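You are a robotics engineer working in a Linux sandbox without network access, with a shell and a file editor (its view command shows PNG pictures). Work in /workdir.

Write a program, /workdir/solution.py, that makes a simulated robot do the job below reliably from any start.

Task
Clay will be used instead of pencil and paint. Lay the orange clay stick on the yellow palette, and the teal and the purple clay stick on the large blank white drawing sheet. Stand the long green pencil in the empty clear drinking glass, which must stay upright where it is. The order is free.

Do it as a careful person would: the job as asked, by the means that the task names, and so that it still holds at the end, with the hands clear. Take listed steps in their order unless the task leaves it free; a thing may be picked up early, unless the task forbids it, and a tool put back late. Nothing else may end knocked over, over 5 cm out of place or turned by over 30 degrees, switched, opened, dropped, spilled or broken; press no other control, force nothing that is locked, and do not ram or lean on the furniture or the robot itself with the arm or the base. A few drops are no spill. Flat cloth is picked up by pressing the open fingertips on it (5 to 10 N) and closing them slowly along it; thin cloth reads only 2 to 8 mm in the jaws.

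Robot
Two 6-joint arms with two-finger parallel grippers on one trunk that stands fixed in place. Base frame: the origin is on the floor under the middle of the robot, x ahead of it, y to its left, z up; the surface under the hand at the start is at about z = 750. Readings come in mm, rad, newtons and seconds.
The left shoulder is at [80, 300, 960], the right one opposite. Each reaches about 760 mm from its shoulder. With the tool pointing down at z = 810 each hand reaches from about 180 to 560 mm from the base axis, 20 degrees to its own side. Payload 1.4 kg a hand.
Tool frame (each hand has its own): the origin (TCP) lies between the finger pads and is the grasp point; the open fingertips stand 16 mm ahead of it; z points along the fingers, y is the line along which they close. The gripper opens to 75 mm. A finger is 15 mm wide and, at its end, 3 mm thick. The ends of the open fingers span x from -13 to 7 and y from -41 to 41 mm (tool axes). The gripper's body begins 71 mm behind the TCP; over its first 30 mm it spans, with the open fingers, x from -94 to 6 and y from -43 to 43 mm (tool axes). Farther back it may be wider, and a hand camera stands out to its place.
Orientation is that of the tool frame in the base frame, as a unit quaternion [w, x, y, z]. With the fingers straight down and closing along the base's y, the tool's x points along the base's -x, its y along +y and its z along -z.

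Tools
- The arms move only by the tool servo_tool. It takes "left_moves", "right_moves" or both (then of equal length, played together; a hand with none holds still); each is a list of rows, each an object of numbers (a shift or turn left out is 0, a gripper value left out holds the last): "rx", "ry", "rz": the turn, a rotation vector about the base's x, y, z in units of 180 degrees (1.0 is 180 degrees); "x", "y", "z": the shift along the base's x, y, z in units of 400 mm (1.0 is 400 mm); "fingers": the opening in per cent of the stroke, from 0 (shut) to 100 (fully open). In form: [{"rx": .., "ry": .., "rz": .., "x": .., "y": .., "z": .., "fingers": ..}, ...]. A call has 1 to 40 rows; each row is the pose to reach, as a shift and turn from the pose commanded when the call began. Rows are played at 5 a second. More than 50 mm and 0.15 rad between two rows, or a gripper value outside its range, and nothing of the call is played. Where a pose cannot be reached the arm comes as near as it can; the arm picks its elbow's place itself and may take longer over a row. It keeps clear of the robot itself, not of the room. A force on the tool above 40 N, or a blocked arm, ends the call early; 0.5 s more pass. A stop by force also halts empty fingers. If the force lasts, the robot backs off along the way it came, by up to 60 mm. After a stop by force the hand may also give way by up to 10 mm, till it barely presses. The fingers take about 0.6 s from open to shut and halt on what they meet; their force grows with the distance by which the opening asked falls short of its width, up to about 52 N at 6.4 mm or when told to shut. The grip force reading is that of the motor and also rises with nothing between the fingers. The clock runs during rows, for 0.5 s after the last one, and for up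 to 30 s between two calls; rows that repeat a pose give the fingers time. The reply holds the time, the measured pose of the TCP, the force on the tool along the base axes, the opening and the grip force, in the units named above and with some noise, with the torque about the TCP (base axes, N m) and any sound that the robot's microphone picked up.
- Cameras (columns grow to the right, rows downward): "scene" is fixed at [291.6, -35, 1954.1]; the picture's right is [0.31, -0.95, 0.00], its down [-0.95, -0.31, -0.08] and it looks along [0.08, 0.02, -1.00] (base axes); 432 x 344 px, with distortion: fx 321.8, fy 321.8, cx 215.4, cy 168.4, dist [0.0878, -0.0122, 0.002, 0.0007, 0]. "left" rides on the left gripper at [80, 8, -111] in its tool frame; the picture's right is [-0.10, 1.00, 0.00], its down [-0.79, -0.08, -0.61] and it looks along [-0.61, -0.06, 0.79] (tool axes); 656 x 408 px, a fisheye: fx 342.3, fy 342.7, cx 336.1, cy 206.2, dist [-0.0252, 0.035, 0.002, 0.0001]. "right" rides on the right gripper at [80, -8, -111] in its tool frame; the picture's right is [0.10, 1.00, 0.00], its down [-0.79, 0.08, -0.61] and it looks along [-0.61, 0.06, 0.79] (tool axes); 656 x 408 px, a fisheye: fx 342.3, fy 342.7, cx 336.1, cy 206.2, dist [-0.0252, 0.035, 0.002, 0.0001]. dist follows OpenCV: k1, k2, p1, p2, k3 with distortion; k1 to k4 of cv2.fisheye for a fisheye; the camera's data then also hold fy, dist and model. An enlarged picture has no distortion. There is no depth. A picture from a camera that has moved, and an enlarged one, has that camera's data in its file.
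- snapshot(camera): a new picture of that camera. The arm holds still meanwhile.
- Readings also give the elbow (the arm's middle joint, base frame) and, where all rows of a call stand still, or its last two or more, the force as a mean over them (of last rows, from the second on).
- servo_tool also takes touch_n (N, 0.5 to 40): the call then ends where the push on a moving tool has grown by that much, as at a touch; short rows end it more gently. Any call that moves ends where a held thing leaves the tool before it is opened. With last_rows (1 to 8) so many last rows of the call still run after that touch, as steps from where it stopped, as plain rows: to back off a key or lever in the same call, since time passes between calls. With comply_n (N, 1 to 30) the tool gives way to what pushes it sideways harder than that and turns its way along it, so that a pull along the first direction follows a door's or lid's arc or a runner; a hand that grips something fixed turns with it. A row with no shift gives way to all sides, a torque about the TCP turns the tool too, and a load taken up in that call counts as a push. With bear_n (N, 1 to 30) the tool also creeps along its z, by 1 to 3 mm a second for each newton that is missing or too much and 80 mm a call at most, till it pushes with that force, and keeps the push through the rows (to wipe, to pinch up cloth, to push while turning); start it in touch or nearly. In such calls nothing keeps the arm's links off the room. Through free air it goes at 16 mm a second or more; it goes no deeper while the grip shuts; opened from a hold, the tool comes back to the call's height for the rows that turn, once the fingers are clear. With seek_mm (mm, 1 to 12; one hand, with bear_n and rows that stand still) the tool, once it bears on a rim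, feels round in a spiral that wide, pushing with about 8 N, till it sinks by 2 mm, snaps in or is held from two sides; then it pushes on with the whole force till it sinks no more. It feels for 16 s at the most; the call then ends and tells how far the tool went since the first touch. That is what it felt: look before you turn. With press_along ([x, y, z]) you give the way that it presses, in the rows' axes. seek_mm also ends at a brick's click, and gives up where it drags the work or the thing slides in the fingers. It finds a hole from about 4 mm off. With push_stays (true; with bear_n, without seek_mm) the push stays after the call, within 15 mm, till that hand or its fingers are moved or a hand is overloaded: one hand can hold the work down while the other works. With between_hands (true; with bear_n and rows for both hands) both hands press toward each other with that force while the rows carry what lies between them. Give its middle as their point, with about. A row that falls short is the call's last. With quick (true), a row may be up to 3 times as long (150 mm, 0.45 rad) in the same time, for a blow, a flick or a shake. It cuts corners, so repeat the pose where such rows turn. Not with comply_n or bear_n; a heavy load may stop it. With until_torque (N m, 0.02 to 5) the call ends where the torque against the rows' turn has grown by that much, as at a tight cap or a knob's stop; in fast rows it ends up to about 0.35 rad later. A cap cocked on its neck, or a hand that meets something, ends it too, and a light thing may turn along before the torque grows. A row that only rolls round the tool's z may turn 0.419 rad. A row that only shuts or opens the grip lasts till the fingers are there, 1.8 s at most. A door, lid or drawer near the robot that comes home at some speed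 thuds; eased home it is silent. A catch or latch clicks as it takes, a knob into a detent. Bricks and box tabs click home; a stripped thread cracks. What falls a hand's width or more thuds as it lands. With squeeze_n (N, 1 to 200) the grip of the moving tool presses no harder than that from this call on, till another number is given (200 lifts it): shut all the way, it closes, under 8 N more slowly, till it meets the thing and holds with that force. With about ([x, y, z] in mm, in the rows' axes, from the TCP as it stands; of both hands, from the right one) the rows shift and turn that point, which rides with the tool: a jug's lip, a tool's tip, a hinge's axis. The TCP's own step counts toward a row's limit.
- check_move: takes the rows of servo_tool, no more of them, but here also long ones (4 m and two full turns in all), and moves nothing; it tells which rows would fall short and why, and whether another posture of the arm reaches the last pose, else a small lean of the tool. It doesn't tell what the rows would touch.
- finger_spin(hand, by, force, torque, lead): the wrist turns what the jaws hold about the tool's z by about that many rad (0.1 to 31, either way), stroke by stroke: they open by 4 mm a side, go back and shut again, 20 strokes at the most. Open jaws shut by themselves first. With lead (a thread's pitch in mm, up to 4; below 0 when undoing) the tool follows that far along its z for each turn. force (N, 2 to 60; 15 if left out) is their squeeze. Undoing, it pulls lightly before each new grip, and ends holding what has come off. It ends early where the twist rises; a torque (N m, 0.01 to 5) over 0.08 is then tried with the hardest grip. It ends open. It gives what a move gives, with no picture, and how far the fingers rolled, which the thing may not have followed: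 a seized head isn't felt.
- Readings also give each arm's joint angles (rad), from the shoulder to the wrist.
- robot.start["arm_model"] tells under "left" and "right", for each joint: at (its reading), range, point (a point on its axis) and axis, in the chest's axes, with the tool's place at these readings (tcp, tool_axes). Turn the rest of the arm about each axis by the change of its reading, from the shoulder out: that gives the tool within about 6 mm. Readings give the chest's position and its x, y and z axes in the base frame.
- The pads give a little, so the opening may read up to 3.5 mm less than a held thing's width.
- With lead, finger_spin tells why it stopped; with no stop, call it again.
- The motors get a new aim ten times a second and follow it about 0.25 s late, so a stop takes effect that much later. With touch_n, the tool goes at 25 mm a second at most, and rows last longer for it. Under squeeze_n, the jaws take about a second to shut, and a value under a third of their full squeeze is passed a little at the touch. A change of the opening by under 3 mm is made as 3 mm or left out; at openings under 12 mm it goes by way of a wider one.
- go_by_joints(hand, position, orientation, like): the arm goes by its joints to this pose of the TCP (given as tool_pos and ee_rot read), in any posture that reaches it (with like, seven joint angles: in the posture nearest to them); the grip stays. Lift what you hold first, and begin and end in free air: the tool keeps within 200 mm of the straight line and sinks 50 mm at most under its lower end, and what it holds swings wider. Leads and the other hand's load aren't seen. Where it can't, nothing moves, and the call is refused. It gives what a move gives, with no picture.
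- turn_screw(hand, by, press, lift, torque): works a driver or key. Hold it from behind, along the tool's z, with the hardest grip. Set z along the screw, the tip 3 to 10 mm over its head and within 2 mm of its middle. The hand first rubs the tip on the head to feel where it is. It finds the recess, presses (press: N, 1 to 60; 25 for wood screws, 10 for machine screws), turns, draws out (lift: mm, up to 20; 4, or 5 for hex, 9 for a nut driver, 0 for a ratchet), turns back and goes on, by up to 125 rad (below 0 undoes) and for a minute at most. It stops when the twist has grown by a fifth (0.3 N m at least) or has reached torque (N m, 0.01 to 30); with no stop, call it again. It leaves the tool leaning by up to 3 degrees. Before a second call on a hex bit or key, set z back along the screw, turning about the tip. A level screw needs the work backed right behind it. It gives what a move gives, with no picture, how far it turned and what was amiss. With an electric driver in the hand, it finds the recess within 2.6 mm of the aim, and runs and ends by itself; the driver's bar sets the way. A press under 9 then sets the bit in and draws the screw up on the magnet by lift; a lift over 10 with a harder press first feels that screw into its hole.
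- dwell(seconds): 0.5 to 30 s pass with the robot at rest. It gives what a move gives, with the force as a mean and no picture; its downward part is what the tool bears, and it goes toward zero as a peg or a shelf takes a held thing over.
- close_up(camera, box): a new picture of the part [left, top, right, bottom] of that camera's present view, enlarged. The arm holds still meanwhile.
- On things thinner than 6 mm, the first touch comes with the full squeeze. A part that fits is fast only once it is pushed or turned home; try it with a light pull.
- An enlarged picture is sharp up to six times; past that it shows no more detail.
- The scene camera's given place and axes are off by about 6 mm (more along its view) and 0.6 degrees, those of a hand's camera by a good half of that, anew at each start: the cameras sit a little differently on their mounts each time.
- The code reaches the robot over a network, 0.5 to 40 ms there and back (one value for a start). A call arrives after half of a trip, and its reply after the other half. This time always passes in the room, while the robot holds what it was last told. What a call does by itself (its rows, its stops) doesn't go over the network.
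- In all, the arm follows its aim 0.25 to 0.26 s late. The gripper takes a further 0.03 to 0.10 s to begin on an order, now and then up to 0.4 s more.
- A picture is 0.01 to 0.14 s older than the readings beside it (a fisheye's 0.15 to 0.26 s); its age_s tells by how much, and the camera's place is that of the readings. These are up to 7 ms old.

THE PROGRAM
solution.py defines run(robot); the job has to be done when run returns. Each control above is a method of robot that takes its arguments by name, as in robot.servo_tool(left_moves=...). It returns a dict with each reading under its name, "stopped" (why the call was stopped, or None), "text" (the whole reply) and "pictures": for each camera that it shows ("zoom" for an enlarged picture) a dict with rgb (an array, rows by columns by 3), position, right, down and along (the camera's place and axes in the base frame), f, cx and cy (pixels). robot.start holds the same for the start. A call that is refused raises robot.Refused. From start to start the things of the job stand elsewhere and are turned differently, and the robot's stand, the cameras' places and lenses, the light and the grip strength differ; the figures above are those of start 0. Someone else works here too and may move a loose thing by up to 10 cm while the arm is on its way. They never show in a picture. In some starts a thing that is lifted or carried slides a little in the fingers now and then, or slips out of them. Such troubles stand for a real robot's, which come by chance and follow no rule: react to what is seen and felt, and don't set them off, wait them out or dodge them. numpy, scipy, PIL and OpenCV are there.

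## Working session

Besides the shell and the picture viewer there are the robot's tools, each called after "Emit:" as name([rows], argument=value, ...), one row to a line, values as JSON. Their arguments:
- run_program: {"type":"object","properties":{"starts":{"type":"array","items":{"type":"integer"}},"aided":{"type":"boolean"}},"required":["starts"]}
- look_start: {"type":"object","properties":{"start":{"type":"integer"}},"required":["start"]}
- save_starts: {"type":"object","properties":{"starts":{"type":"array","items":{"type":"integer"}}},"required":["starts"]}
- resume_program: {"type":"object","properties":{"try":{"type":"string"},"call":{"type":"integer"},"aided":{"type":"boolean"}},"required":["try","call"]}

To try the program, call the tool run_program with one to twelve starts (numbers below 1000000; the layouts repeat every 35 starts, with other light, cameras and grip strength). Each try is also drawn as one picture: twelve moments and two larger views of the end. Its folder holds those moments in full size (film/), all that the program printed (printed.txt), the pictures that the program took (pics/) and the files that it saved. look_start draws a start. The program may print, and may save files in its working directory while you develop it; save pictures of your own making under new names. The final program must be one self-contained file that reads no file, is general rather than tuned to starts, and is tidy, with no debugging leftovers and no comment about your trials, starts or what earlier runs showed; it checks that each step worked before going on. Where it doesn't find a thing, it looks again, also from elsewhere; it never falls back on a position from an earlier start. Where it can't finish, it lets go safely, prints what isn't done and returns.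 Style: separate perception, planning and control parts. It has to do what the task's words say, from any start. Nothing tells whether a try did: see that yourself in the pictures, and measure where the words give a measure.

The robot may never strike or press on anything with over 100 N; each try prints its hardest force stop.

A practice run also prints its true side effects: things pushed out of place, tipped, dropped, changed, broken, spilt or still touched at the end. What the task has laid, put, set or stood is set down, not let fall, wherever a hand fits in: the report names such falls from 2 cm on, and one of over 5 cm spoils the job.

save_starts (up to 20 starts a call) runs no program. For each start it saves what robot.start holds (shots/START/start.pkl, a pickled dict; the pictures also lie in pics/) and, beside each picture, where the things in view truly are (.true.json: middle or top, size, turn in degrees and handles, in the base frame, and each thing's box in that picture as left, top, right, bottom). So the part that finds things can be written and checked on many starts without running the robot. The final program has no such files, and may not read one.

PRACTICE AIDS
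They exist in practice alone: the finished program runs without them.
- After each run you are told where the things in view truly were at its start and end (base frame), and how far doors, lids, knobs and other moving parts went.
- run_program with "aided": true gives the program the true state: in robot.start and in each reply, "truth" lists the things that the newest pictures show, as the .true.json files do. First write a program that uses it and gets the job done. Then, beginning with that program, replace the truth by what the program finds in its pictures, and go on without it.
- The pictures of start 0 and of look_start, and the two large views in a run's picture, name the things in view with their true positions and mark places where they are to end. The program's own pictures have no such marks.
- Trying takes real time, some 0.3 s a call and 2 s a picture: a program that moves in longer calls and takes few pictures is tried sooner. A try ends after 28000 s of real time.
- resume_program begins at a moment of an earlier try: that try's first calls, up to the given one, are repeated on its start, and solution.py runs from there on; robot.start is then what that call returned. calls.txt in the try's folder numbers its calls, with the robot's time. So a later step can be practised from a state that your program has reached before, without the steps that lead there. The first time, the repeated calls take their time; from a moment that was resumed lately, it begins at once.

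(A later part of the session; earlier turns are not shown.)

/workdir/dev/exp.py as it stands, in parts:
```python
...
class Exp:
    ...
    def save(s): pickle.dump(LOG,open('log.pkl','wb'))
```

Emit:
run_program(starts=[585445,249730,46487,102080,500836,483092,83638,279534,107545,635486,490382,71294])

```text
start 585445: the program ran to its end; ended at 230 s after 205 calls; force stops 0; side effects: none; picture: runs/022_start585445/film.png
truly, at the start (base frame, mm): clay stick middle [474.0, -205.0, 755.0]; paint palette middle [300.0, -334.0, 756.0], turned 17.0 degrees; clay stick middle [587.0, 21.0, 755.0]; drawing sheet middle [410.0, 99.0, 750.0], its own corners [[585.0, 147.0, 750.0], [423.0, 281.0, 750.0], [234.0, 52.0, 750.0], [396.0, -82.0, 750.0]], 100% lying open; clay stick middle [516.0, 276.0, 755.0]; pencil middle [487.0, -59.0, 753.0], turned 49.0 degrees; water glass middle [526.0, -167.0, 816.0], turned 55.0 degrees; mobile phone middle [305.0, -153.0, 754.0], turned 142.0 degrees; water jug middle [589.0, -405.0, 815.0], turned 175.0 degrees; phone power button middle [273.0, -174.0, 754.0], slid to -0.0 (shut 0.0, open 1.0); phone volume button middle [250.0, -155.0, 754.0], slid to -0.0 (shut 0.0, open 1.0); paint box middle [700.0, -269.0, 758.0], turned 47.0 degrees; modelling clay box middle [717.0, 231.0, 760.0], turned 140.0 degrees; clay tray middle [717.0, 230.0, 754.0], slid to -0.0 (shut 0.0, open 150.0); pale paper sheet middle [757.0, 141.0, 750.0], its own corners [[935.0, 105.0, 750.0], [850.0, 297.0, 750.0], [579.0, 176.0, 750.0], [664.0, -16.0, 750.0]], 100% lying open; clay box flap middle [778.0, 180.0, 759.0], turned to 0.0 degrees (shut 0.0, open 170.0)
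truly, at the end (base frame, mm): clay stick middle [295.0, -345.0, 767.0]; paint palette middle [300.0, -334.0, 756.0], turned 17.0 degrees; clay stick middle [421.0, 103.0, 755.0]; drawing sheet middle [419.0, 100.0, 750.0], its own corners [[596.0, 142.0, 750.0], [439.0, 281.0, 750.0], [242.0, 58.0, 750.0], [400.0, -80.0, 750.0]], 100% lying open; clay stick middle [461.0, 153.0, 755.0]; pencil middle [540.0, -177.0, 848.0], turned 133.0 degrees; water glass middle [526.0, -167.0, 816.0], turned 54.0 degrees; phone volume button middle [250.0, -155.0, 754.0], slid to -0.0 (shut 0.0, open 1.0); mobile phone middle [305.0, -153.0, 754.0], turned 142.0 degrees; water jug middle [589.0, -405.0, 815.0], turned 175.0 degrees
truly, parts that move: phone power button slides from 0 (shut) to 1 (open) mm: -0 at the start, -0 to -0 on the way, -0 at the end; phone volume button slides from 0 (shut) to 1 (open) mm: -0 at the start, -0 to -0 on the way, -0 at the end; clay tray slides from 0 (shut) to 150 (open) mm: -0 at the start, -0 to -0 on the way, -0 at the end; clay box flap turns from 0 (shut) to 170 (open) degrees: 0 at the start, 0 to 0 on the way, 0 at the end

start 249730: the program ran to its end; ended at 215 s after 193 calls; force stops 0; side effects: none; picture: runs/022_start249730/film.png
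truly, at the start (base frame, mm): clay stick middle [474.0, -205.0, 755.0]; paint palette middle [273.0, -347.0, 756.0], turned -113.0 degrees; clay stick middle [587.0, 21.0, 755.0]; drawing sheet middle [410.0, 99.0, 750.0], its own corners [[585.0, 147.0, 750.0], [423.0, 281.0, 750.0], [234.0, 52.0, 750.0], [396.0, -82.0, 750.0]], 100% lying open; clay stick middle [516.0, 276.0, 755.0]; pencil middle [528.0, -87.0, 753.0], turned 51.0 degrees; water glass middle [561.0, -202.0, 816.0], turned 160.0 degrees; water jug middle [589.0, -405.0, 815.0], turned 175.0 degrees; mobile phone middle [305.0, -153.0, 754.0], turned 142.0 degrees; phone power button middle [273.0, -174.0, 754.0], slid to -0.0 (shut 0.0, open 1.0); phone volume button middle [250.0, -155.0, 754.0], slid to -0.0 (shut 0.0, open 1.0); paint box middle [700.0, -269.0, 758.0], turned 47.0 degrees; modelling clay box middle [717.0, 231.0, 760.0], turned 140.0 degrees; pale paper sheet middle [757.0, 141.0, 750.0], its own corners [[935.0, 105.0, 750.0], [850.0, 297.0, 750.0], [579.0, 176.0, 750.0], [664.0, -16.0, 750.0]], 100% lying open; clay box flap middle [778.0, 180.0, 759.0], turned to 0.0 degrees (shut 0.0, open 170.0); art brush middle [803.0, -293.0, 755.0], turned 47.0 degrees
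truly, at the end (base frame, mm): clay stick middle [261.0, -349.0, 767.0]; paint palette middle [275.0, -348.0, 756.0], turned -113.0 degrees; clay stick middle [394.0, 66.0, 755.0]; drawing sheet middle [416.0, 96.0, 750.0], its own corners [[591.0, 144.0, 750.0], [429.0, 277.0, 750.0], [240.0, 48.0, 750.0], [402.0, -85.0, 750.0]], 100% lying open; clay stick middle [451.0, 152.0, 755.0]; pencil middle [558.0, -184.0, 848.0], turned -57.0 degrees; water glass middle [561.0, -202.0, 816.0], turned 160.0 degrees; phone volume button middle [250.0, -155.0, 754.0], slid to -0.0 (shut 0.0, open 1.0); mobile phone middle [305.0, -153.0, 754.0], turned 142.0 degrees; water jug middle [589.0, -405.0, 815.0], turned 175.0 degrees
truly, parts that move: phone power button slides from 0 (shut) to 1 (open) mm: -0 at the start, -0 to -0 on the way, -0 at the end; phone volume button slides from 0 (shut) to 1 (open) mm: -0 at the start, -0 to -0 on the way, -0 at the end; clay box flap turns from 0 (shut) to 170 (open) degrees: 0 at the start, 0 to 0 on the way, 0 at the end; clay tray slides from 0 (shut) to 150 (open) mm: -0 at the start, -0 to -0 on the way, -0 at the end

start 46487: the program ran to its end; ended at 234 s after 216 calls; force stops 0; side effects: none; picture: runs/022_start46487/film.png
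truly, at the start (base frame, mm): clay stick middle [474.0, -205.0, 755.0]; paint palette middle [275.0, -358.0, 756.0], turned 77.0 degrees; clay stick middle [587.0, 21.0, 755.0]; drawing sheet middle [410.0, 99.0, 750.0], its own corners [[585.0, 147.0, 750.0], [423.0, 281.0, 750.0], [234.0, 52.0, 750.0], [396.0, -82.0, 750.0]], 100% lying open; clay stick middle [516.0, 276.0, 755.0]; pencil middle [494.0, -53.0, 753.0], turned -123.0 degrees; water glass middle [614.0, -122.0, 816.0], turned 15.0 degrees; mobile phone middle [305.0, -153.0, 754.0], turned 142.0 degrees; phone power button middle [273.0, -174.0, 754.0], slid to -0.0 (shut 0.0, open 1.0); water jug middle [589.0, -405.0, 815.0], turned 175.0 degrees; phone volume button middle [250.0, -155.0, 754.0], slid to -0.0 (shut 0.0, open 1.0); paint box middle [700.0, -269.0, 758.0], turned 47.0 degrees; modelling clay box middle [717.0, 231.0, 760.0], turned 140.0 degrees; clay tray middle [717.0, 230.0, 754.0], slid to -0.0 (shut 0.0, open 150.0); pale paper sheet middle [757.0, 141.0, 750.0], its own corners [[935.0, 105.0, 750.0], [850.0, 297.0, 750.0], [579.0, 176.0, 750.0], [664.0, -16.0, 750.0]], 100% lying open; clay box flap middle [778.0, 180.0, 759.0], turned to 0.0 degrees (shut 0.0, open 170.0)
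truly, at the end (base frame, mm): clay stick middle [299.0, -359.0, 767.0]; paint palette middle [275.0, -355.0, 756.0], turned 77.0 degrees; clay stick middle [425.0, 89.0, 755.0]; drawing sheet middle [415.0, 82.0, 750.0], its own corners [[584.0, 151.0, 750.0], [407.0, 264.0, 750.0], [247.0, 13.0, 750.0], [424.0, -100.0, 750.0]], 100% lying open; clay stick middle [462.0, 144.0, 755.0]; pencil middle [602.0, -111.0, 848.0], turned 151.0 degrees; water glass middle [614.0, -122.0, 816.0], turned 15.0 degrees; phone volume button middle [250.0, -155.0, 754.0], slid to -0.0 (shut 0.0, open 1.0); mobile phone middle [305.0, -153.0, 754.0], turned 142.0 degrees; water jug middle [589.0, -405.0, 815.0], turned 175.0 degrees
truly, parts that move: phone power button slides from 0 (shut) to 1 (open) mm: -0 at the start, -0 to -0 on the way, -0 at the end; phone volume button slides from 0 (shut) to 1 (open) mm: -0 at the start, -0 to -0 on the way, -0 at the end; clay tray slides from 0 (shut) to 150 (open) mm: -0 at the start, -0 to -0 on the way, -0 at the end; clay box flap turns from 0 (shut) to 170 (open) degrees: 0 at the start, 0 to 0 on the way, 0 at the end

start 102080: the program ran to its end; ended at 209 s after 197 calls; force stops 0; side effects: none; picture: runs/022_start102080/film.png
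truly, at the start (base frame, mm): clay stick middle [509.0, -170.0, 755.0]; paint palette middle [325.0, -295.0, 756.0], turned 74.0 degrees; clay stick middle [622.0, 57.0, 755.0]; drawing sheet middle [445.0, 135.0, 750.0], its own corners [[621.0, 182.0, 750.0], [459.0, 316.0, 750.0], [270.0, 87.0, 750.0], [431.0, -47.0, 750.0]], 100% lying open; clay stick middle [552.0, 311.0, 755.0]; pencil middle [534.0, -16.0, 753.0], turned -163.0 degrees; water glass middle [624.0, -94.0, 816.0], turned -34.0 degrees; phone power button middle [309.0, -138.0, 754.0], slid to -0.0 (shut 0.0, open 1.0); mobile phone middle [340.0, -118.0, 754.0], turned 142.0 degrees; water jug middle [624.0, -370.0, 815.0], turned 175.0 degrees; phone volume button middle [285.0, -120.0, 754.0], slid to -0.0 (shut 0.0, open 1.0); paint box middle [736.0, -234.0, 758.0], turned 47.0 degrees; modelling clay box middle [752.0, 266.0, 760.0], turned 140.0 degrees; clay tray middle [752.0, 266.0, 754.0], slid to -0.0 (shut 0.0, open 150.0); pale paper sheet middle [792.0, 176.0, 750.0], its own corners [[971.0, 140.0, 750.0], [885.0, 332.0, 750.0], [614.0, 212.0, 750.0], [699.0, 20.0, 750.0]], 100% lying open; clay box flap middle [813.0, 215.0, 759.0], turned to 0.0 degrees (shut 0.0, open 170.0)
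truly, at the end (base frame, mm): clay stick middle [346.0, -305.0, 767.0]; paint palette middle [324.0, -295.0, 756.0], turned 73.0 degrees; clay stick middle [434.0, 115.0, 755.0]; drawing sheet middle [447.0, 134.0, 750.0], its own corners [[622.0, 184.0, 750.0], [458.0, 316.0, 750.0], [272.0, 84.0, 750.0], [436.0, -47.0, 750.0]], 100% lying open; clay stick middle [484.0, 185.0, 755.0]; pencil middle [610.0, -93.0, 847.0], turned -167.0 degrees; water glass middle [624.0, -94.0, 816.0], turned -34.0 degrees; mobile phone middle [340.0, -118.0, 754.0], turned 142.0 degrees; water jug middle [624.0, -370.0, 815.0], turned 175.0 degrees
truly, parts that move: phone power button slides from 0 (shut) to 1 (open) mm: -0 at the start, -0 to -0 on the way, -0 at the end; phone volume button slides from 0 (shut) to 1 (open) mm: -0 at the start, -0 to -0 on the way, -0 at the end; clay tray slides from 0 (shut) to 150 (open) mm: -0 at the start, -0 to -0 on the way, -0 at the end; clay box flap turns from 0 (shut) to 170 (open) degrees: 0 at the start, 0 to 0 on the way, 0 at the end

start 500836: the program ran to its end; ended at 241 s after 244 calls; force stops 0; side effects: none; picture: runs/022_start500836/film.png
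truly, at the start (base frame, mm): clay stick middle [509.0, -170.0, 755.0]; paint palette middle [322.0, -284.0, 756.0], turned 8.0 degrees; clay stick middle [622.0, 57.0, 755.0]; drawing sheet middle [445.0, 135.0, 750.0], its own corners [[621.0, 182.0, 750.0], [459.0, 316.0, 750.0], [270.0, 87.0, 750.0], [431.0, -47.0, 750.0]], 100% lying open; clay stick middle [552.0, 311.0, 755.0]; pencil middle [400.0, -69.0, 753.0], turned 141.0 degrees; water glass middle [543.0, -117.0, 816.0], turned -49.0 degrees; phone power button middle [309.0, -138.0, 754.0], slid to -0.0 (shut 0.0, open 1.0); mobile phone middle [340.0, -118.0, 754.0], turned 142.0 degrees; water jug middle [624.0, -370.0, 815.0], turned 175.0 degrees; phone volume button middle [285.0, -120.0, 754.0], slid to -0.0 (shut 0.0, open 1.0); paint box middle [736.0, -234.0, 758.0], turned 47.0 degrees; modelling clay box middle [752.0, 266.0, 760.0], turned 140.0 degrees; clay tray middle [752.0, 266.0, 754.0], slid to -0.0 (shut 0.0, open 150.0); pale paper sheet middle [792.0, 176.0, 750.0], its own corners [[971.0, 140.0, 750.0], [885.0, 332.0, 750.0], [614.0, 212.0, 750.0], [699.0, 20.0, 750.0]], 100% lying open; clay box flap middle [813.0, 215.0, 759.0], turned to 0.0 degrees (shut 0.0, open 170.0)
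truly, at the end (base frame, mm): clay stick middle [317.0, -283.0, 767.0]; paint palette middle [322.0, -284.0, 756.0], turned 8.0 degrees; clay stick middle [430.0, 101.0, 755.0]; drawing sheet middle [445.0, 139.0, 750.0], its own corners [[621.0, 184.0, 750.0], [461.0, 320.0, 750.0], [269.0, 93.0, 750.0], [429.0, -43.0, 750.0]], 100% lying open; clay stick middle [486.0, 193.0, 755.0]; pencil middle [552.0, -108.0, 846.0], turned 51.0 degrees; water glass middle [543.0, -117.0, 816.0], turned -48.0 degrees; mobile phone middle [340.0, -118.0, 754.0], turned 142.0 degrees; water jug middle [624.0, -370.0, 815.0], turned 175.0 degrees
truly, parts that move: phone power button slides from 0 (shut) to 1 (open) mm: -0 at the start, -0 to -0 on the way, -0 at the end; phone volume button slides from 0 (shut) to 1 (open) mm: -0 at the start, -0 to -0 on the way, -0 at the end; clay tray slides from 0 (shut) to 150 (open) mm: -0 at the start, -0 to -0 on the way, -0 at the end; clay box flap turns from 0 (shut) to 170 (open) degrees: 0 at the start, 0 to 0 on the way, 0 at the end

start 483092: the program ran to its end; ended at 315 s after 243 calls; force stops 0; side effects: none; picture: runs/022_start483092/film.png
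truly, at the start (base frame, mm): clay stick middle [480.0, 240.0, 755.0]; paint palette middle [389.0, 22.0, 756.0], turned -76.0 degrees; clay stick middle [400.0, 480.0, 755.0]; drawing sheet middle [219.0, 410.0, 750.0], its own corners [[310.0, 568.0, 750.0], [101.0, 548.0, 750.0], [129.0, 252.0, 750.0], [338.0, 272.0, 750.0]], 100% lying open; clay stick middle [170.0, 610.0, 755.0]; pencil middle [473.0, 278.0, 753.0], turned 172.0 degrees; water glass middle [540.0, 379.0, 816.0], turned 56.0 degrees; mobile phone middle [324.0, 157.0, 754.0], turned -173.0 degrees; phone power button middle [316.0, 121.0, 754.0], slid to -0.0 (shut 0.0, open 1.0); sketch book middle [430.0, -542.0, 959.0], turned 92.0 degrees; sketch book middle [460.0, -548.0, 941.0], turned 90.0 degrees; water jug middle [703.0, 180.0, 815.0], turned -140.0 degrees; paint box middle [685.0, 355.0, 758.0], turned 92.0 degrees; paper sheet middle [516.0, 629.0, 751.0], its own corners [[635.0, 767.0, 750.0], [425.0, 787.0, 751.0], [399.0, 491.0, 755.0], [607.0, 471.0, 750.0]], 100% lying open; paper sheet middle [580.0, 605.0, 750.0], its own corners [[704.0, 738.0, 750.0], [496.0, 767.0, 751.0], [455.0, 473.0, 750.0], [663.0, 444.0, 750.0]], 100% lying open; pale paper sheet middle [436.0, 685.0, 750.0], its own corners [[587.0, 786.0, 750.0], [391.0, 861.0, 750.0], [284.0, 584.0, 750.0], [480.0, 508.0, 750.0]], 100% lying open
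truly, at the end (base frame, mm): clay stick middle [366.0, 42.0, 767.0]; paint palette middle [389.0, 23.0, 756.0], turned -76.0 degrees; clay stick middle [256.0, 384.0, 755.0]; drawing sheet middle [217.0, 405.0, 750.0], its own corners [[313.0, 559.0, 750.0], [104.0, 547.0, 750.0], [120.0, 251.0, 750.0], [330.0, 262.0, 750.0]], 100% lying open; clay stick middle [228.0, 474.0, 755.0]; pencil middle [527.0, 370.0, 848.0], turned -153.0 degrees; water glass middle [540.0, 379.0, 816.0], turned 56.0 degrees; mobile phone middle [324.0, 157.0, 754.0], turned -173.0 degrees; modelling clay box middle [344.0, 720.0, 760.0], turned -175.0 degrees; clay tray middle [344.0, 720.0, 754.0], slid to -0.0 (shut 0.0, open 150.0); pale paper sheet middle [436.0, 685.0, 750.0], its own corners [[587.0, 786.0, 750.0], [391.0, 861.0, 750.0], [284.0, 584.0, 750.0], [480.0, 508.0, 750.0]], 100% lying open; paper sheet middle [516.0, 629.0, 751.0], its own corners [[635.0, 767.0, 750.0], [425.0, 787.0, 751.0], [399.0, 492.0, 758.0], [607.0, 471.0, 750.0]], 100% lying open; clay box flap middle [423.0, 727.0, 759.0], turned to 0.0 degrees (shut 0.0, open 170.0); paper sheet middle [454.0, 711.0, 750.0], its own corners [[603.0, 814.0, 750.0], [406.0, 886.0, 750.0], [304.0, 607.0, 750.0], [502.0, 535.0, 750.0]], 100% lying open
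truly, parts that move: phone power button slides from 0 (shut) to 1 (open) mm: -0 at the start, -0 to -0 on the way, -0 at the end; clay tray slides from 0 (shut) to 150 (open) mm: -0 at the start, -0 to -0 on the way, -0 at the end; clay box flap turns from 0 (shut) to 170 (open) degrees: 0 at the start, 0 to 0 on the way, 0 at the end; phone volume button slides from 0 (shut) to 1 (open) mm: -0 at the start, -0 to -0 on the way, -0 at the end

start 83638: the program ran to its end; ended at 228 s after 209 calls; force stops 0; side effects: none; picture: runs/022_start83638/film.png
truly, at the start (base frame, mm): clay stick middle [474.0, -205.0, 755.0]; paint palette middle [286.0, -343.0, 756.0], turned -1.0 degrees; clay stick middle [587.0, 21.0, 755.0]; drawing sheet middle [410.0, 99.0, 750.0], its own corners [[585.0, 147.0, 750.0], [423.0, 281.0, 750.0], [234.0, 52.0, 750.0], [396.0, -82.0, 750.0]], 100% lying open; clay stick middle [516.0, 276.0, 755.0]; pencil middle [488.0, -100.0, 753.0], turned 51.0 degrees; water glass middle [553.0, -130.0, 816.0], turned 21.0 degrees; mobile phone middle [305.0, -153.0, 754.0], turned 142.0 degrees; phone power button middle [273.0, -174.0, 754.0], slid to -0.0 (shut 0.0, open 1.0); water jug middle [589.0, -405.0, 815.0], turned 175.0 degrees; phone volume button middle [250.0, -155.0, 754.0], slid to -0.0 (shut 0.0, open 1.0); paint box middle [700.0, -269.0, 758.0], turned 47.0 degrees; modelling clay box middle [717.0, 231.0, 760.0], turned 140.0 degrees; clay tray middle [717.0, 230.0, 754.0], slid to -0.0 (shut 0.0, open 150.0); pale paper sheet middle [757.0, 141.0, 750.0], its own corners [[935.0, 105.0, 750.0], [850.0, 297.0, 750.0], [579.0, 176.0, 750.0], [664.0, -16.0, 750.0]], 100% lying open; clay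 box flap middle [778.0, 180.0, 759.0], turned to 0.0 degrees (shut 0.0, open 170.0)
truly, at the end (base frame, mm): clay stick middle [276.0, -346.0, 767.0]; paint palette middle [286.0, -343.0, 756.0], turned -1.0 degrees; clay stick middle [419.0, 103.0, 755.0]; drawing sheet middle [407.0, 93.0, 750.0], its own corners [[581.0, 147.0, 750.0], [415.0, 275.0, 750.0], [233.0, 40.0, 750.0], [399.0, -89.0, 750.0]], 100% lying open; clay stick middle [450.0, 156.0, 755.0]; pencil middle [540.0, -122.0, 847.0], turned -10.0 degrees; water glass middle [553.0, -130.0, 816.0], turned 21.0 degrees; phone volume button middle [250.0, -155.0, 754.0], slid to -0.0 (shut 0.0, open 1.0); mobile phone middle [305.0, -153.0, 754.0], turned 142.0 degrees; water jug middle [589.0, -405.0, 815.0], turned 175.0 degrees
truly, parts that move: phone power button slides from 0 (shut) to 1 (open) mm: -0 at the start, -0 to -0 on the way, -0 at the end; phone volume button slides from 0 (shut) to 1 (open) mm: -0 at the start, -0 to -0 on the way, -0 at the end; clay tray slides from 0 (shut) to 150 (open) mm: -0 at the start, -0 to -0 on the way, -0 at the end; clay box flap turns from 0 (shut) to 170 (open) degrees: 0 at the start, 0 to 0 on the way, 0 at the end

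start 279534: the program ran to its end; ended at 210 s after 195 calls; force stops 0; side effects: none; picture: runs/022_start279534/film.png
truly, at the start (base frame, mm): clay stick middle [480.0, 240.0, 755.0]; paint palette middle [445.0, -2.0, 756.0], turned 17.0 degrees; clay stick middle [400.0, 480.0, 755.0]; drawing sheet middle [219.0, 410.0, 750.0], its own corners [[310.0, 568.0, 750.0], [101.0, 548.0, 750.0], [129.0, 252.0, 750.0], [338.0, 272.0, 750.0]], 100% lying open; clay stick middle [170.0, 610.0, 755.0]; pencil middle [412.0, 310.0, 753.0], turned 92.0 degrees; water glass middle [558.0, 369.0, 816.0], turned -27.0 degrees; mobile phone middle [324.0, 157.0, 754.0], turned -173.0 degrees; phone power button middle [316.0, 121.0, 754.0], slid to -0.0 (shut 0.0, open 1.0); phone volume button middle [286.0, 117.0, 754.0], slid to -0.0 (shut 0.0, open 1.0); sketch book middle [430.0, -542.0, 959.0], turned 92.0 degrees; sketch book middle [460.0, -548.0, 941.0], turned 90.0 degrees; jar candle middle [295.0, -530.0, 979.0], turned 180.0 degrees; sea shell middle [185.0, -525.0, 946.0], turned 98.0 degrees; water jug middle [703.0, 180.0, 815.0], turned -140.0 degrees; paint box middle [685.0, 355.0, 758.0], turned 92.0 degrees
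truly, at the end (base frame, mm): clay stick middle [446.0, -15.0, 767.0]; paint palette middle [443.0, 3.0, 756.0], turned 17.0 degrees; clay stick middle [256.0, 383.0, 755.0]; drawing sheet middle [217.0, 411.0, 750.0], its own corners [[312.0, 566.0, 750.0], [103.0, 552.0, 750.0], [122.0, 256.0, 750.0], [331.0, 270.0, 750.0]], 100% lying open; clay stick middle [218.0, 488.0, 755.0]; pencil middle [543.0, 362.0, 848.0], turned -161.0 degrees; water glass middle [558.0, 369.0, 816.0], turned -27.0 degrees; mobile phone middle [324.0, 157.0, 754.0], turned -173.0 degrees; sea shell middle [185.0, -525.0, 946.0], turned 98.0 degrees; jar candle middle [295.0, -530.0, 979.0], turned 180.0 degrees; sketch book middle [430.0, -542.0, 959.0], turned 92.0 degrees
truly, parts that move: phone power button slides from 0 (shut) to 1 (open) mm: -0 at the start, -0 to -0 on the way, -0 at the end; phone volume button slides from 0 (shut) to 1 (open) mm: -0 at the start, -0 to -0 on the way, -0 at the end; clay tray slides from 0 (shut) to 150 (open) mm: -0 at the start, -0 to -0 on the way, -0 at the end; clay box flap turns from 0 (shut) to 170 (open) degrees: 0 at the start, 0 to 0 on the way, 0 at the end

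start 107545: the program ran to its end; ended at 231 s after 212 calls; force stops 0; side effects: none; picture: runs/022_start107545/film.png
truly, at the start (base frame, mm): clay stick middle [509.0, -170.0, 755.0]; paint palette middle [276.0, -337.0, 756.0], turned -55.0 degrees; clay stick middle [622.0, 57.0, 755.0]; drawing sheet middle [445.0, 135.0, 750.0], its own corners [[621.0, 182.0, 750.0], [459.0, 316.0, 750.0], [270.0, 87.0, 750.0], [431.0, -47.0, 750.0]], 100% lying open; clay stick middle [552.0, 311.0, 755.0]; pencil middle [496.0, -5.0, 753.0], turned 41.0 degrees; water glass middle [588.0, -124.0, 816.0], turned -25.0 degrees; phone power button middle [309.0, -138.0, 754.0], slid to -0.0 (shut 0.0, open 1.0); mobile phone middle [340.0, -118.0, 754.0], turned 142.0 degrees; water jug middle [624.0, -370.0, 815.0], turned 175.0 degrees; phone volume button middle [285.0, -120.0, 754.0], slid to -0.0 (shut 0.0, open 1.0); modelling clay box middle [752.0, 266.0, 760.0], turned 140.0 degrees; paint box middle [736.0, -234.0, 758.0], turned 47.0 degrees; clay tray middle [752.0, 266.0, 754.0], slid to -0.0 (shut 0.0, open 150.0); pale paper sheet middle [792.0, 176.0, 750.0], its own corners [[971.0, 140.0, 750.0], [885.0, 332.0, 750.0], [614.0, 212.0, 750.0], [699.0, 20.0, 750.0]], 100% lying open
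truly, at the end (base frame, mm): clay stick middle [281.0, -338.0, 767.0]; paint palette middle [276.0, -337.0, 756.0], turned -55.0 degrees; clay stick middle [435.0, 110.0, 755.0]; drawing sheet middle [440.0, 120.0, 750.0], its own corners [[611.0, 181.0, 750.0], [439.0, 302.0, 750.0], [269.0, 59.0, 750.0], [441.0, -62.0, 750.0]], 100% lying open; clay stick middle [483.0, 180.0, 755.0]; pencil middle [575.0, -116.0, 846.0], turned -9.0 degrees; water glass middle [588.0, -124.0, 816.0], turned -25.0 degrees; phone volume button middle [285.0, -120.0, 754.0], slid to -0.0 (shut 0.0, open 1.0); mobile phone middle [340.0, -118.0, 754.0], turned 142.0 degrees; water jug middle [624.0, -370.0, 815.0], turned 175.0 degrees; sketch book middle [-62.0, -713.0, 941.0], turned 45.0 degrees
truly, parts that move: phone power button slides from 0 (shut) to 1 (open) mm: -0 at the start, -0 to -0 on the way, -0 at the end; phone volume button slides from 0 (shut) to 1 (open) mm: -0 at the start, -0 to -0 on the way, -0 at the end; clay tray slides from 0 (shut) to 150 (open) mm: -0 at the start, -0 to -0 on the way, -0 at the end; clay box flap turns from 0 (shut) to 170 (open) degrees: 0 at the start, 0 to 0 on the way, 0 at the end

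start 635486: the program ran to its end; ended at 237 s after 221 calls; force stops 0; side effects: none; picture: runs/022_start635486/film.png
truly, at the start (base frame, mm): clay stick middle [509.0, -170.0, 755.0]; paint palette middle [272.0, -290.0, 756.0], turned -44.0 degrees; clay stick middle [622.0, 57.0, 755.0]; drawing sheet middle [445.0, 135.0, 750.0], its own corners [[621.0, 182.0, 750.0], [459.0, 316.0, 750.0], [270.0, 87.0, 750.0], [431.0, -47.0, 750.0]], 100% lying open; clay stick middle [552.0, 311.0, 755.0]; pencil middle [537.0, -53.0, 753.0], turned -122.0 degrees; water glass middle [591.0, -137.0, 816.0], turned 34.0 degrees; phone power button middle [309.0, -138.0, 754.0], slid to -0.0 (shut 0.0, open 1.0); mobile phone middle [340.0, -118.0, 754.0], turned 142.0 degrees; water jug middle [624.0, -370.0, 815.0], turned 175.0 degrees; phone volume button middle [285.0, -120.0, 754.0], slid to -0.0 (shut 0.0, open 1.0); modelling clay box middle [752.0, 266.0, 760.0], turned 140.0 degrees; paint box middle [736.0, -234.0, 758.0], turned 47.0 degrees; pale paper sheet middle [792.0, 176.0, 750.0], its own corners [[971.0, 140.0, 750.0], [885.0, 332.0, 750.0], [614.0, 212.0, 750.0], [699.0, 20.0, 750.0]], 100% lying open
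truly, at the end (base frame, mm): clay stick middle [262.0, -289.0, 767.0]; paint palette middle [272.0, -290.0, 756.0], turned -44.0 degrees; clay stick middle [456.0, 145.0, 755.0]; drawing sheet middle [448.0, 129.0, 750.0], its own corners [[620.0, 187.0, 750.0], [451.0, 311.0, 750.0], [275.0, 71.0, 750.0], [445.0, -53.0, 750.0]], 100% lying open; clay stick middle [491.0, 192.0, 755.0]; pencil middle [579.0, -129.0, 847.0], turned 159.0 degrees; water glass middle [591.0, -137.0, 816.0], turned 34.0 degrees; phone volume button middle [285.0, -120.0, 754.0], slid to -0.0 (shut 0.0, open 1.0); mobile phone middle [340.0, -118.0, 754.0], turned 142.0 degrees; sketch book middle [-62.0, -713.0, 941.0], turned 45.0 degrees
truly, parts that move: phone power button slides from 0 (shut) to 1 (open) mm: -0 at the start, -0 to -0 on the way, -0 at the end; phone volume button slides from 0 (shut) to 1 (open) mm: -0 at the start, -0 to -0 on the way, -0 at the end; clay box flap turns from 0 (shut) to 170 (open) degrees: 0 at the start, 0 to 0 on the way, 0 at the end; clay tray slides from 0 (shut) to 150 (open) mm: -0 at the start, -0 to -0 on the way, -0 at the end

start 490382: the program ran to its end; ended at 237 s after 217 calls; force stops 0; side effects: none; picture: runs/022_start490382/film.png
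truly, at the start (base frame, mm): clay stick middle [474.0, -205.0, 755.0]; paint palette middle [307.0, -361.0, 756.0], turned 164.0 degrees; clay stick middle [587.0, 21.0, 755.0]; drawing sheet middle [410.0, 99.0, 750.0], its own corners [[585.0, 147.0, 750.0], [423.0, 281.0, 750.0], [234.0, 52.0, 750.0], [396.0, -82.0, 750.0]], 100% lying open; clay stick middle [516.0, 276.0, 755.0]; pencil middle [471.0, -139.0, 753.0], turned 150.0 degrees; water glass middle [576.0, -115.0, 816.0], turned -44.0 degrees; mobile phone middle [305.0, -153.0, 754.0], turned 142.0 degrees; phone power button middle [273.0, -174.0, 754.0], slid to -0.0 (shut 0.0, open 1.0); water jug middle [589.0, -405.0, 815.0], turned 175.0 degrees; phone volume button middle [250.0, -155.0, 754.0], slid to -0.0 (shut 0.0, open 1.0); paint box middle [700.0, -269.0, 758.0], turned 47.0 degrees; modelling clay box middle [717.0, 231.0, 760.0], turned 140.0 degrees; pale paper sheet middle [757.0, 141.0, 750.0], its own corners [[935.0, 105.0, 750.0], [850.0, 297.0, 750.0], [579.0, 176.0, 750.0], [664.0, -16.0, 750.0]], 100% lying open; art brush middle [803.0, -293.0, 755.0], turned 47.0 degrees; paper sheet middle [788.0, 146.0, 750.0], its own corners [[967.0, 114.0, 750.0], [878.0, 304.0, 750.0], [609.0, 179.0, 750.0], [698.0, -12.0, 750.0]], 100% lying open
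truly, at the end (base frame, mm): clay stick middle [332.0, -355.0, 767.0]; paint palette middle [307.0, -361.0, 756.0], turned 164.0 degrees; clay stick middle [408.0, 96.0, 755.0]; drawing sheet middle [417.0, 102.0, 750.0], its own corners [[595.0, 140.0, 750.0], [440.0, 282.0, 750.0], [239.0, 64.0, 750.0], [393.0, -78.0, 750.0]], 100% lying open; clay stick middle [466.0, 156.0, 755.0]; pencil middle [559.0, -111.0, 848.0], turned 153.0 degrees; water glass middle [576.0, -115.0, 816.0], turned -44.0 degrees; mobile phone middle [305.0, -153.0, 754.0], turned 142.0 degrees
truly, parts that move: phone power button slides from 0 (shut) to 1 (open) mm: -0 at the start, -0 to -0 on the way, -0 at the end; phone volume button slides from 0 (shut) to 1 (open) mm: -0 at the start, -0 to -0 on the way, -0 at the end; clay box flap turns from 0 (shut) to 170 (open) degrees: 0 at the start, 0 to 0 on the way, 0 at the end; clay tray slides from 0 (shut) to 150 (open) mm: -0 at the start, -0 to -0 on the way, -0 at the end

start 71294: the program ran to its end; ended at 308 s after 275 calls; force stops 0; side effects: none; picture: runs/022_start71294/film.png
truly, at the start (base frame, mm): clay stick middle [480.0, 240.0, 755.0]; paint palette middle [428.0, -21.0, 756.0], turned 1.0 degrees; clay stick middle [400.0, 480.0, 755.0]; drawing sheet middle [219.0, 410.0, 750.0], its own corners [[310.0, 568.0, 750.0], [101.0, 548.0, 750.0], [129.0, 252.0, 750.0], [338.0, 272.0, 750.0]], 100% lying open; clay stick middle [170.0, 610.0, 755.0]; pencil middle [488.0, 273.0, 753.0], turned 0.0 degrees; water glass middle [455.0, 406.0, 816.0], turned 97.0 degrees; mobile phone middle [324.0, 157.0, 754.0], turned -173.0 degrees; phone power button middle [316.0, 121.0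, 754.0], slid to -0.0 (shut 0.0, open 1.0); sketch book middle [430.0, -542.0, 959.0], turned 92.0 degrees; sketch book middle [460.0, -548.0, 941.0], turned 90.0 degrees; water jug middle [703.0, 180.0, 815.0], turned -140.0 degrees; paint box middle [685.0, 355.0, 758.0], turned 92.0 degrees; paper sheet middle [516.0, 629.0, 751.0], its own corners [[635.0, 767.0, 750.0], [425.0, 787.0, 751.0], [399.0, 491.0, 755.0], [607.0, 471.0, 750.0]], 100% lying open; paper sheet middle [580.0, 605.0, 750.0], its own corners [[704.0, 738.0, 750.0], [496.0, 767.0, 751.0], [455.0, 473.0, 750.0], [663.0, 444.0, 750.0]], 100% lying open; pale paper sheet middle [436.0, 685.0, 750.0], its own corners [[587.0, 786.0, 750.0], [391.0, 861.0, 750.0], [284.0, 584.0, 750.0], [480.0, 508.0, 750.0]], 100% lying open
truly, at the end (base frame, mm): clay stick middle [438.0, -16.0, 767.0]; paint palette middle [428.0, -21.0, 756.0], turned 1.0 degrees; clay stick middle [257.0, 403.0, 755.0]; drawing sheet middle [222.0, 416.0, 750.0], its own corners [[305.0, 578.0, 750.0], [97.0, 549.0, 750.0], [139.0, 255.0, 750.0], [347.0, 284.0, 750.0]], 100% lying open; clay stick middle [208.0, 498.0, 755.0]; pencil middle [472.0, 408.0, 847.0], turned -179.0 degrees; water glass middle [455.0, 406.0, 816.0], turned 97.0 degrees; jar candle middle [295.0, -530.0, 979.0], turned 180.0 degrees; sea shell middle [185.0, -525.0, 946.0], turned 98.0 degrees; mobile phone middle [324.0, 157.0, 754.0], turned -173.0 degrees; sketch book middle [430.0, -542.0, 959.0], turned 92.0 degrees; sketch book middle [460.0, -548.0, 941.0], turned 90.0 degrees
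truly, parts that move: phone power button slides from 0 (shut) to 1 (open) mm: -0 at the start, -0 to -0 on the way, -0 at the end; clay tray slides from 0 (shut) to 150 (open) mm: -0 at the start, -0 to -0 on the way, -0 at the end; clay box flap turns from 0 (shut) to 170 (open) degrees: 0 at the start, 0 to 0 on the way, 0 at the end; phone volume button slides from 0 (shut) to 1 (open) mm: -0 at the start, -0 to -0 on the way, -0 at the end
```

```bash
cd /workdir && for d in runs/022_*; do echo "$d: $(cat $d/printed.txt 2>/dev/null | tr '\n' '|')"; done; ls runs/022_start71294 runs/022_start71294/film; cat > dev/ends.py <<'E'
import sys,glob
from PIL import Image,ImageDraw
ds=sorted(glob.glob('runs/'+sys.argv[1]+'*')); ims=[]
for d in ds:
    f=sorted(glob.glob(d+'/film/*'))
    im=Image.open(d+'/film.png').convert('RGB'); W,H=im.size
    im=im.crop((W*3//4+30,400,W-30,600)).resize((390,300),Image.LANCZOS)
    ImageDraw.Draw(im).text((4,4),d[5:],fill=(255,0,0)); ims.append(im)
c=4; out=Image.new('RGB',(390*c,300*((len(ims)+c-1)//c)))
for i,im in enumerate(ims): out.paste(im,(390*(i%c),300*(i//c)))
out.save('viz/a.png')
E
python dev/ends.py 022
```

```text
runs/022_start102080: 
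runs/022_start107545: 
runs/022_start249730: 
runs/022_start279534: 
runs/022_start46487: 
runs/022_start483092: 
runs/022_start490382: 
runs/022_start500836: 
runs/022_start585445: 
runs/022_start635486: 
runs/022_start71294: 
runs/022_start83638: 
runs/022_start71294:
calls.txt
film
film.png
pics
printed.txt
solution.py

runs/022_start71294/film:
00_0s.png
01_25s.png
02_48s.png
03_65s.png
04_88s.png
05_108s.png
06_134s.png
07_162s.png
08_192s.png
09_231s.png
10_270s.png
11_308s.png
```

View /workdir/viz/a.png

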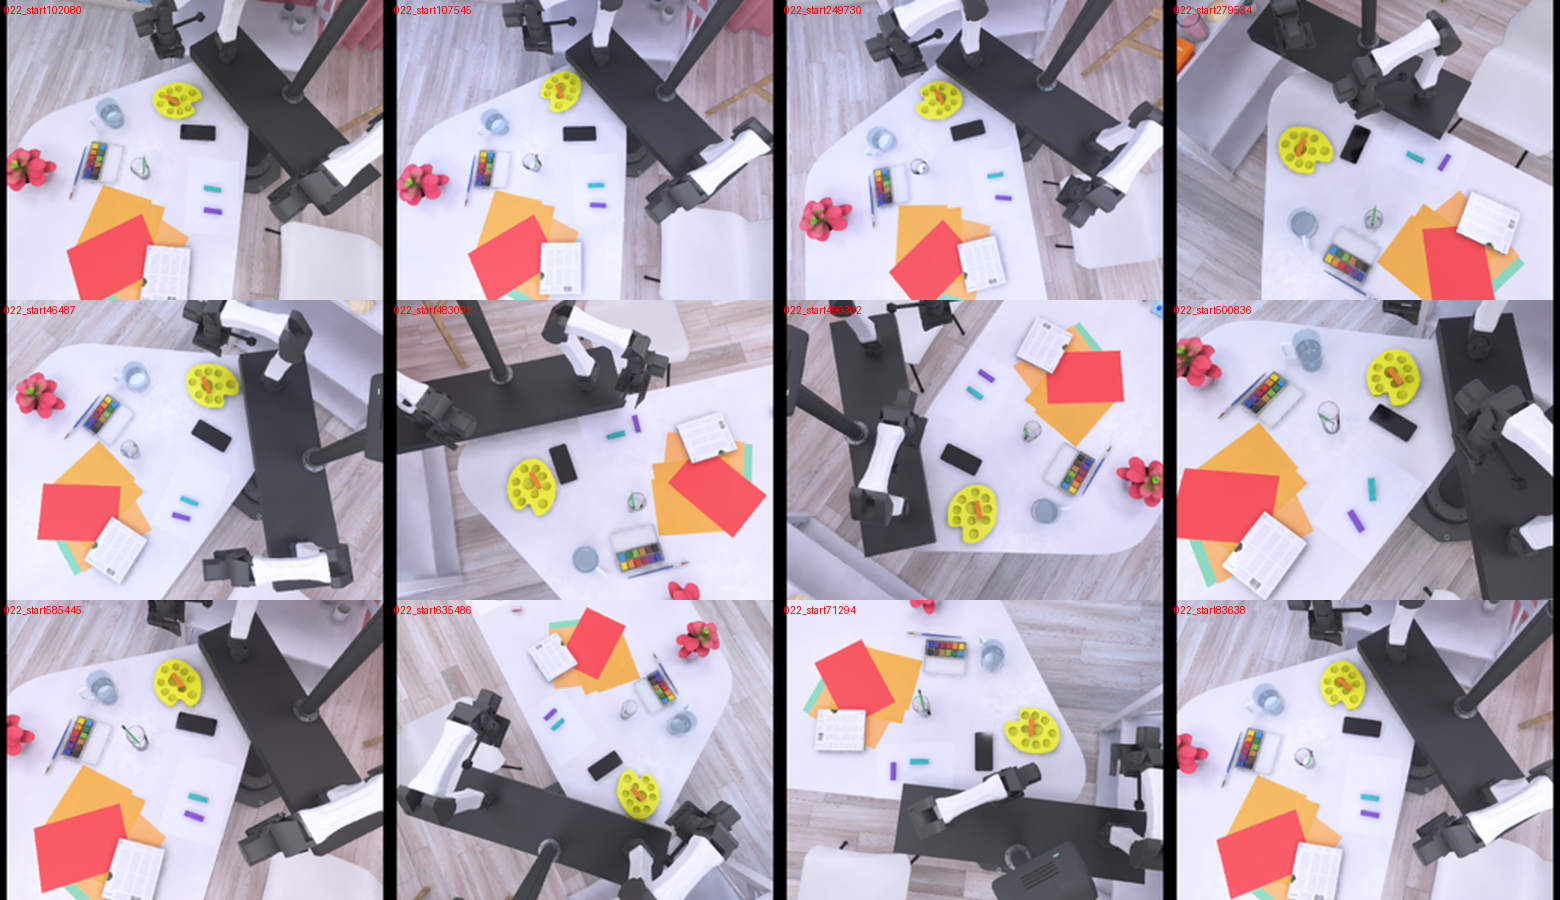

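```bash
cd /workdir && python - <<'E'
import random,glob,re
used={int(re.search(r'start(\d+)',d)[1]) for d in glob.glob('runs/*start*')}
random.seed(2207)
for L in ([13,13,1,28,6,2,3,4,8,9,10,11],[12,14,15,16,17,18,19,27,29,30,31,33]):
    o=[35*random.randrange(100,28000)+l for l in L]; assert not used&set(o); print(o)
E
cmp solution.py /tmp/solution_022.py && echo same
```

```text
[810333, 318653, 392071, 611373, 268911, 617577, 454443, 170489, 79038, 15689, 646705, 500546]
[811557, 95599, 351555, 496106, 814292, 60008, 75339, 98482, 820534, 249685, 104681, 493813]
same
```

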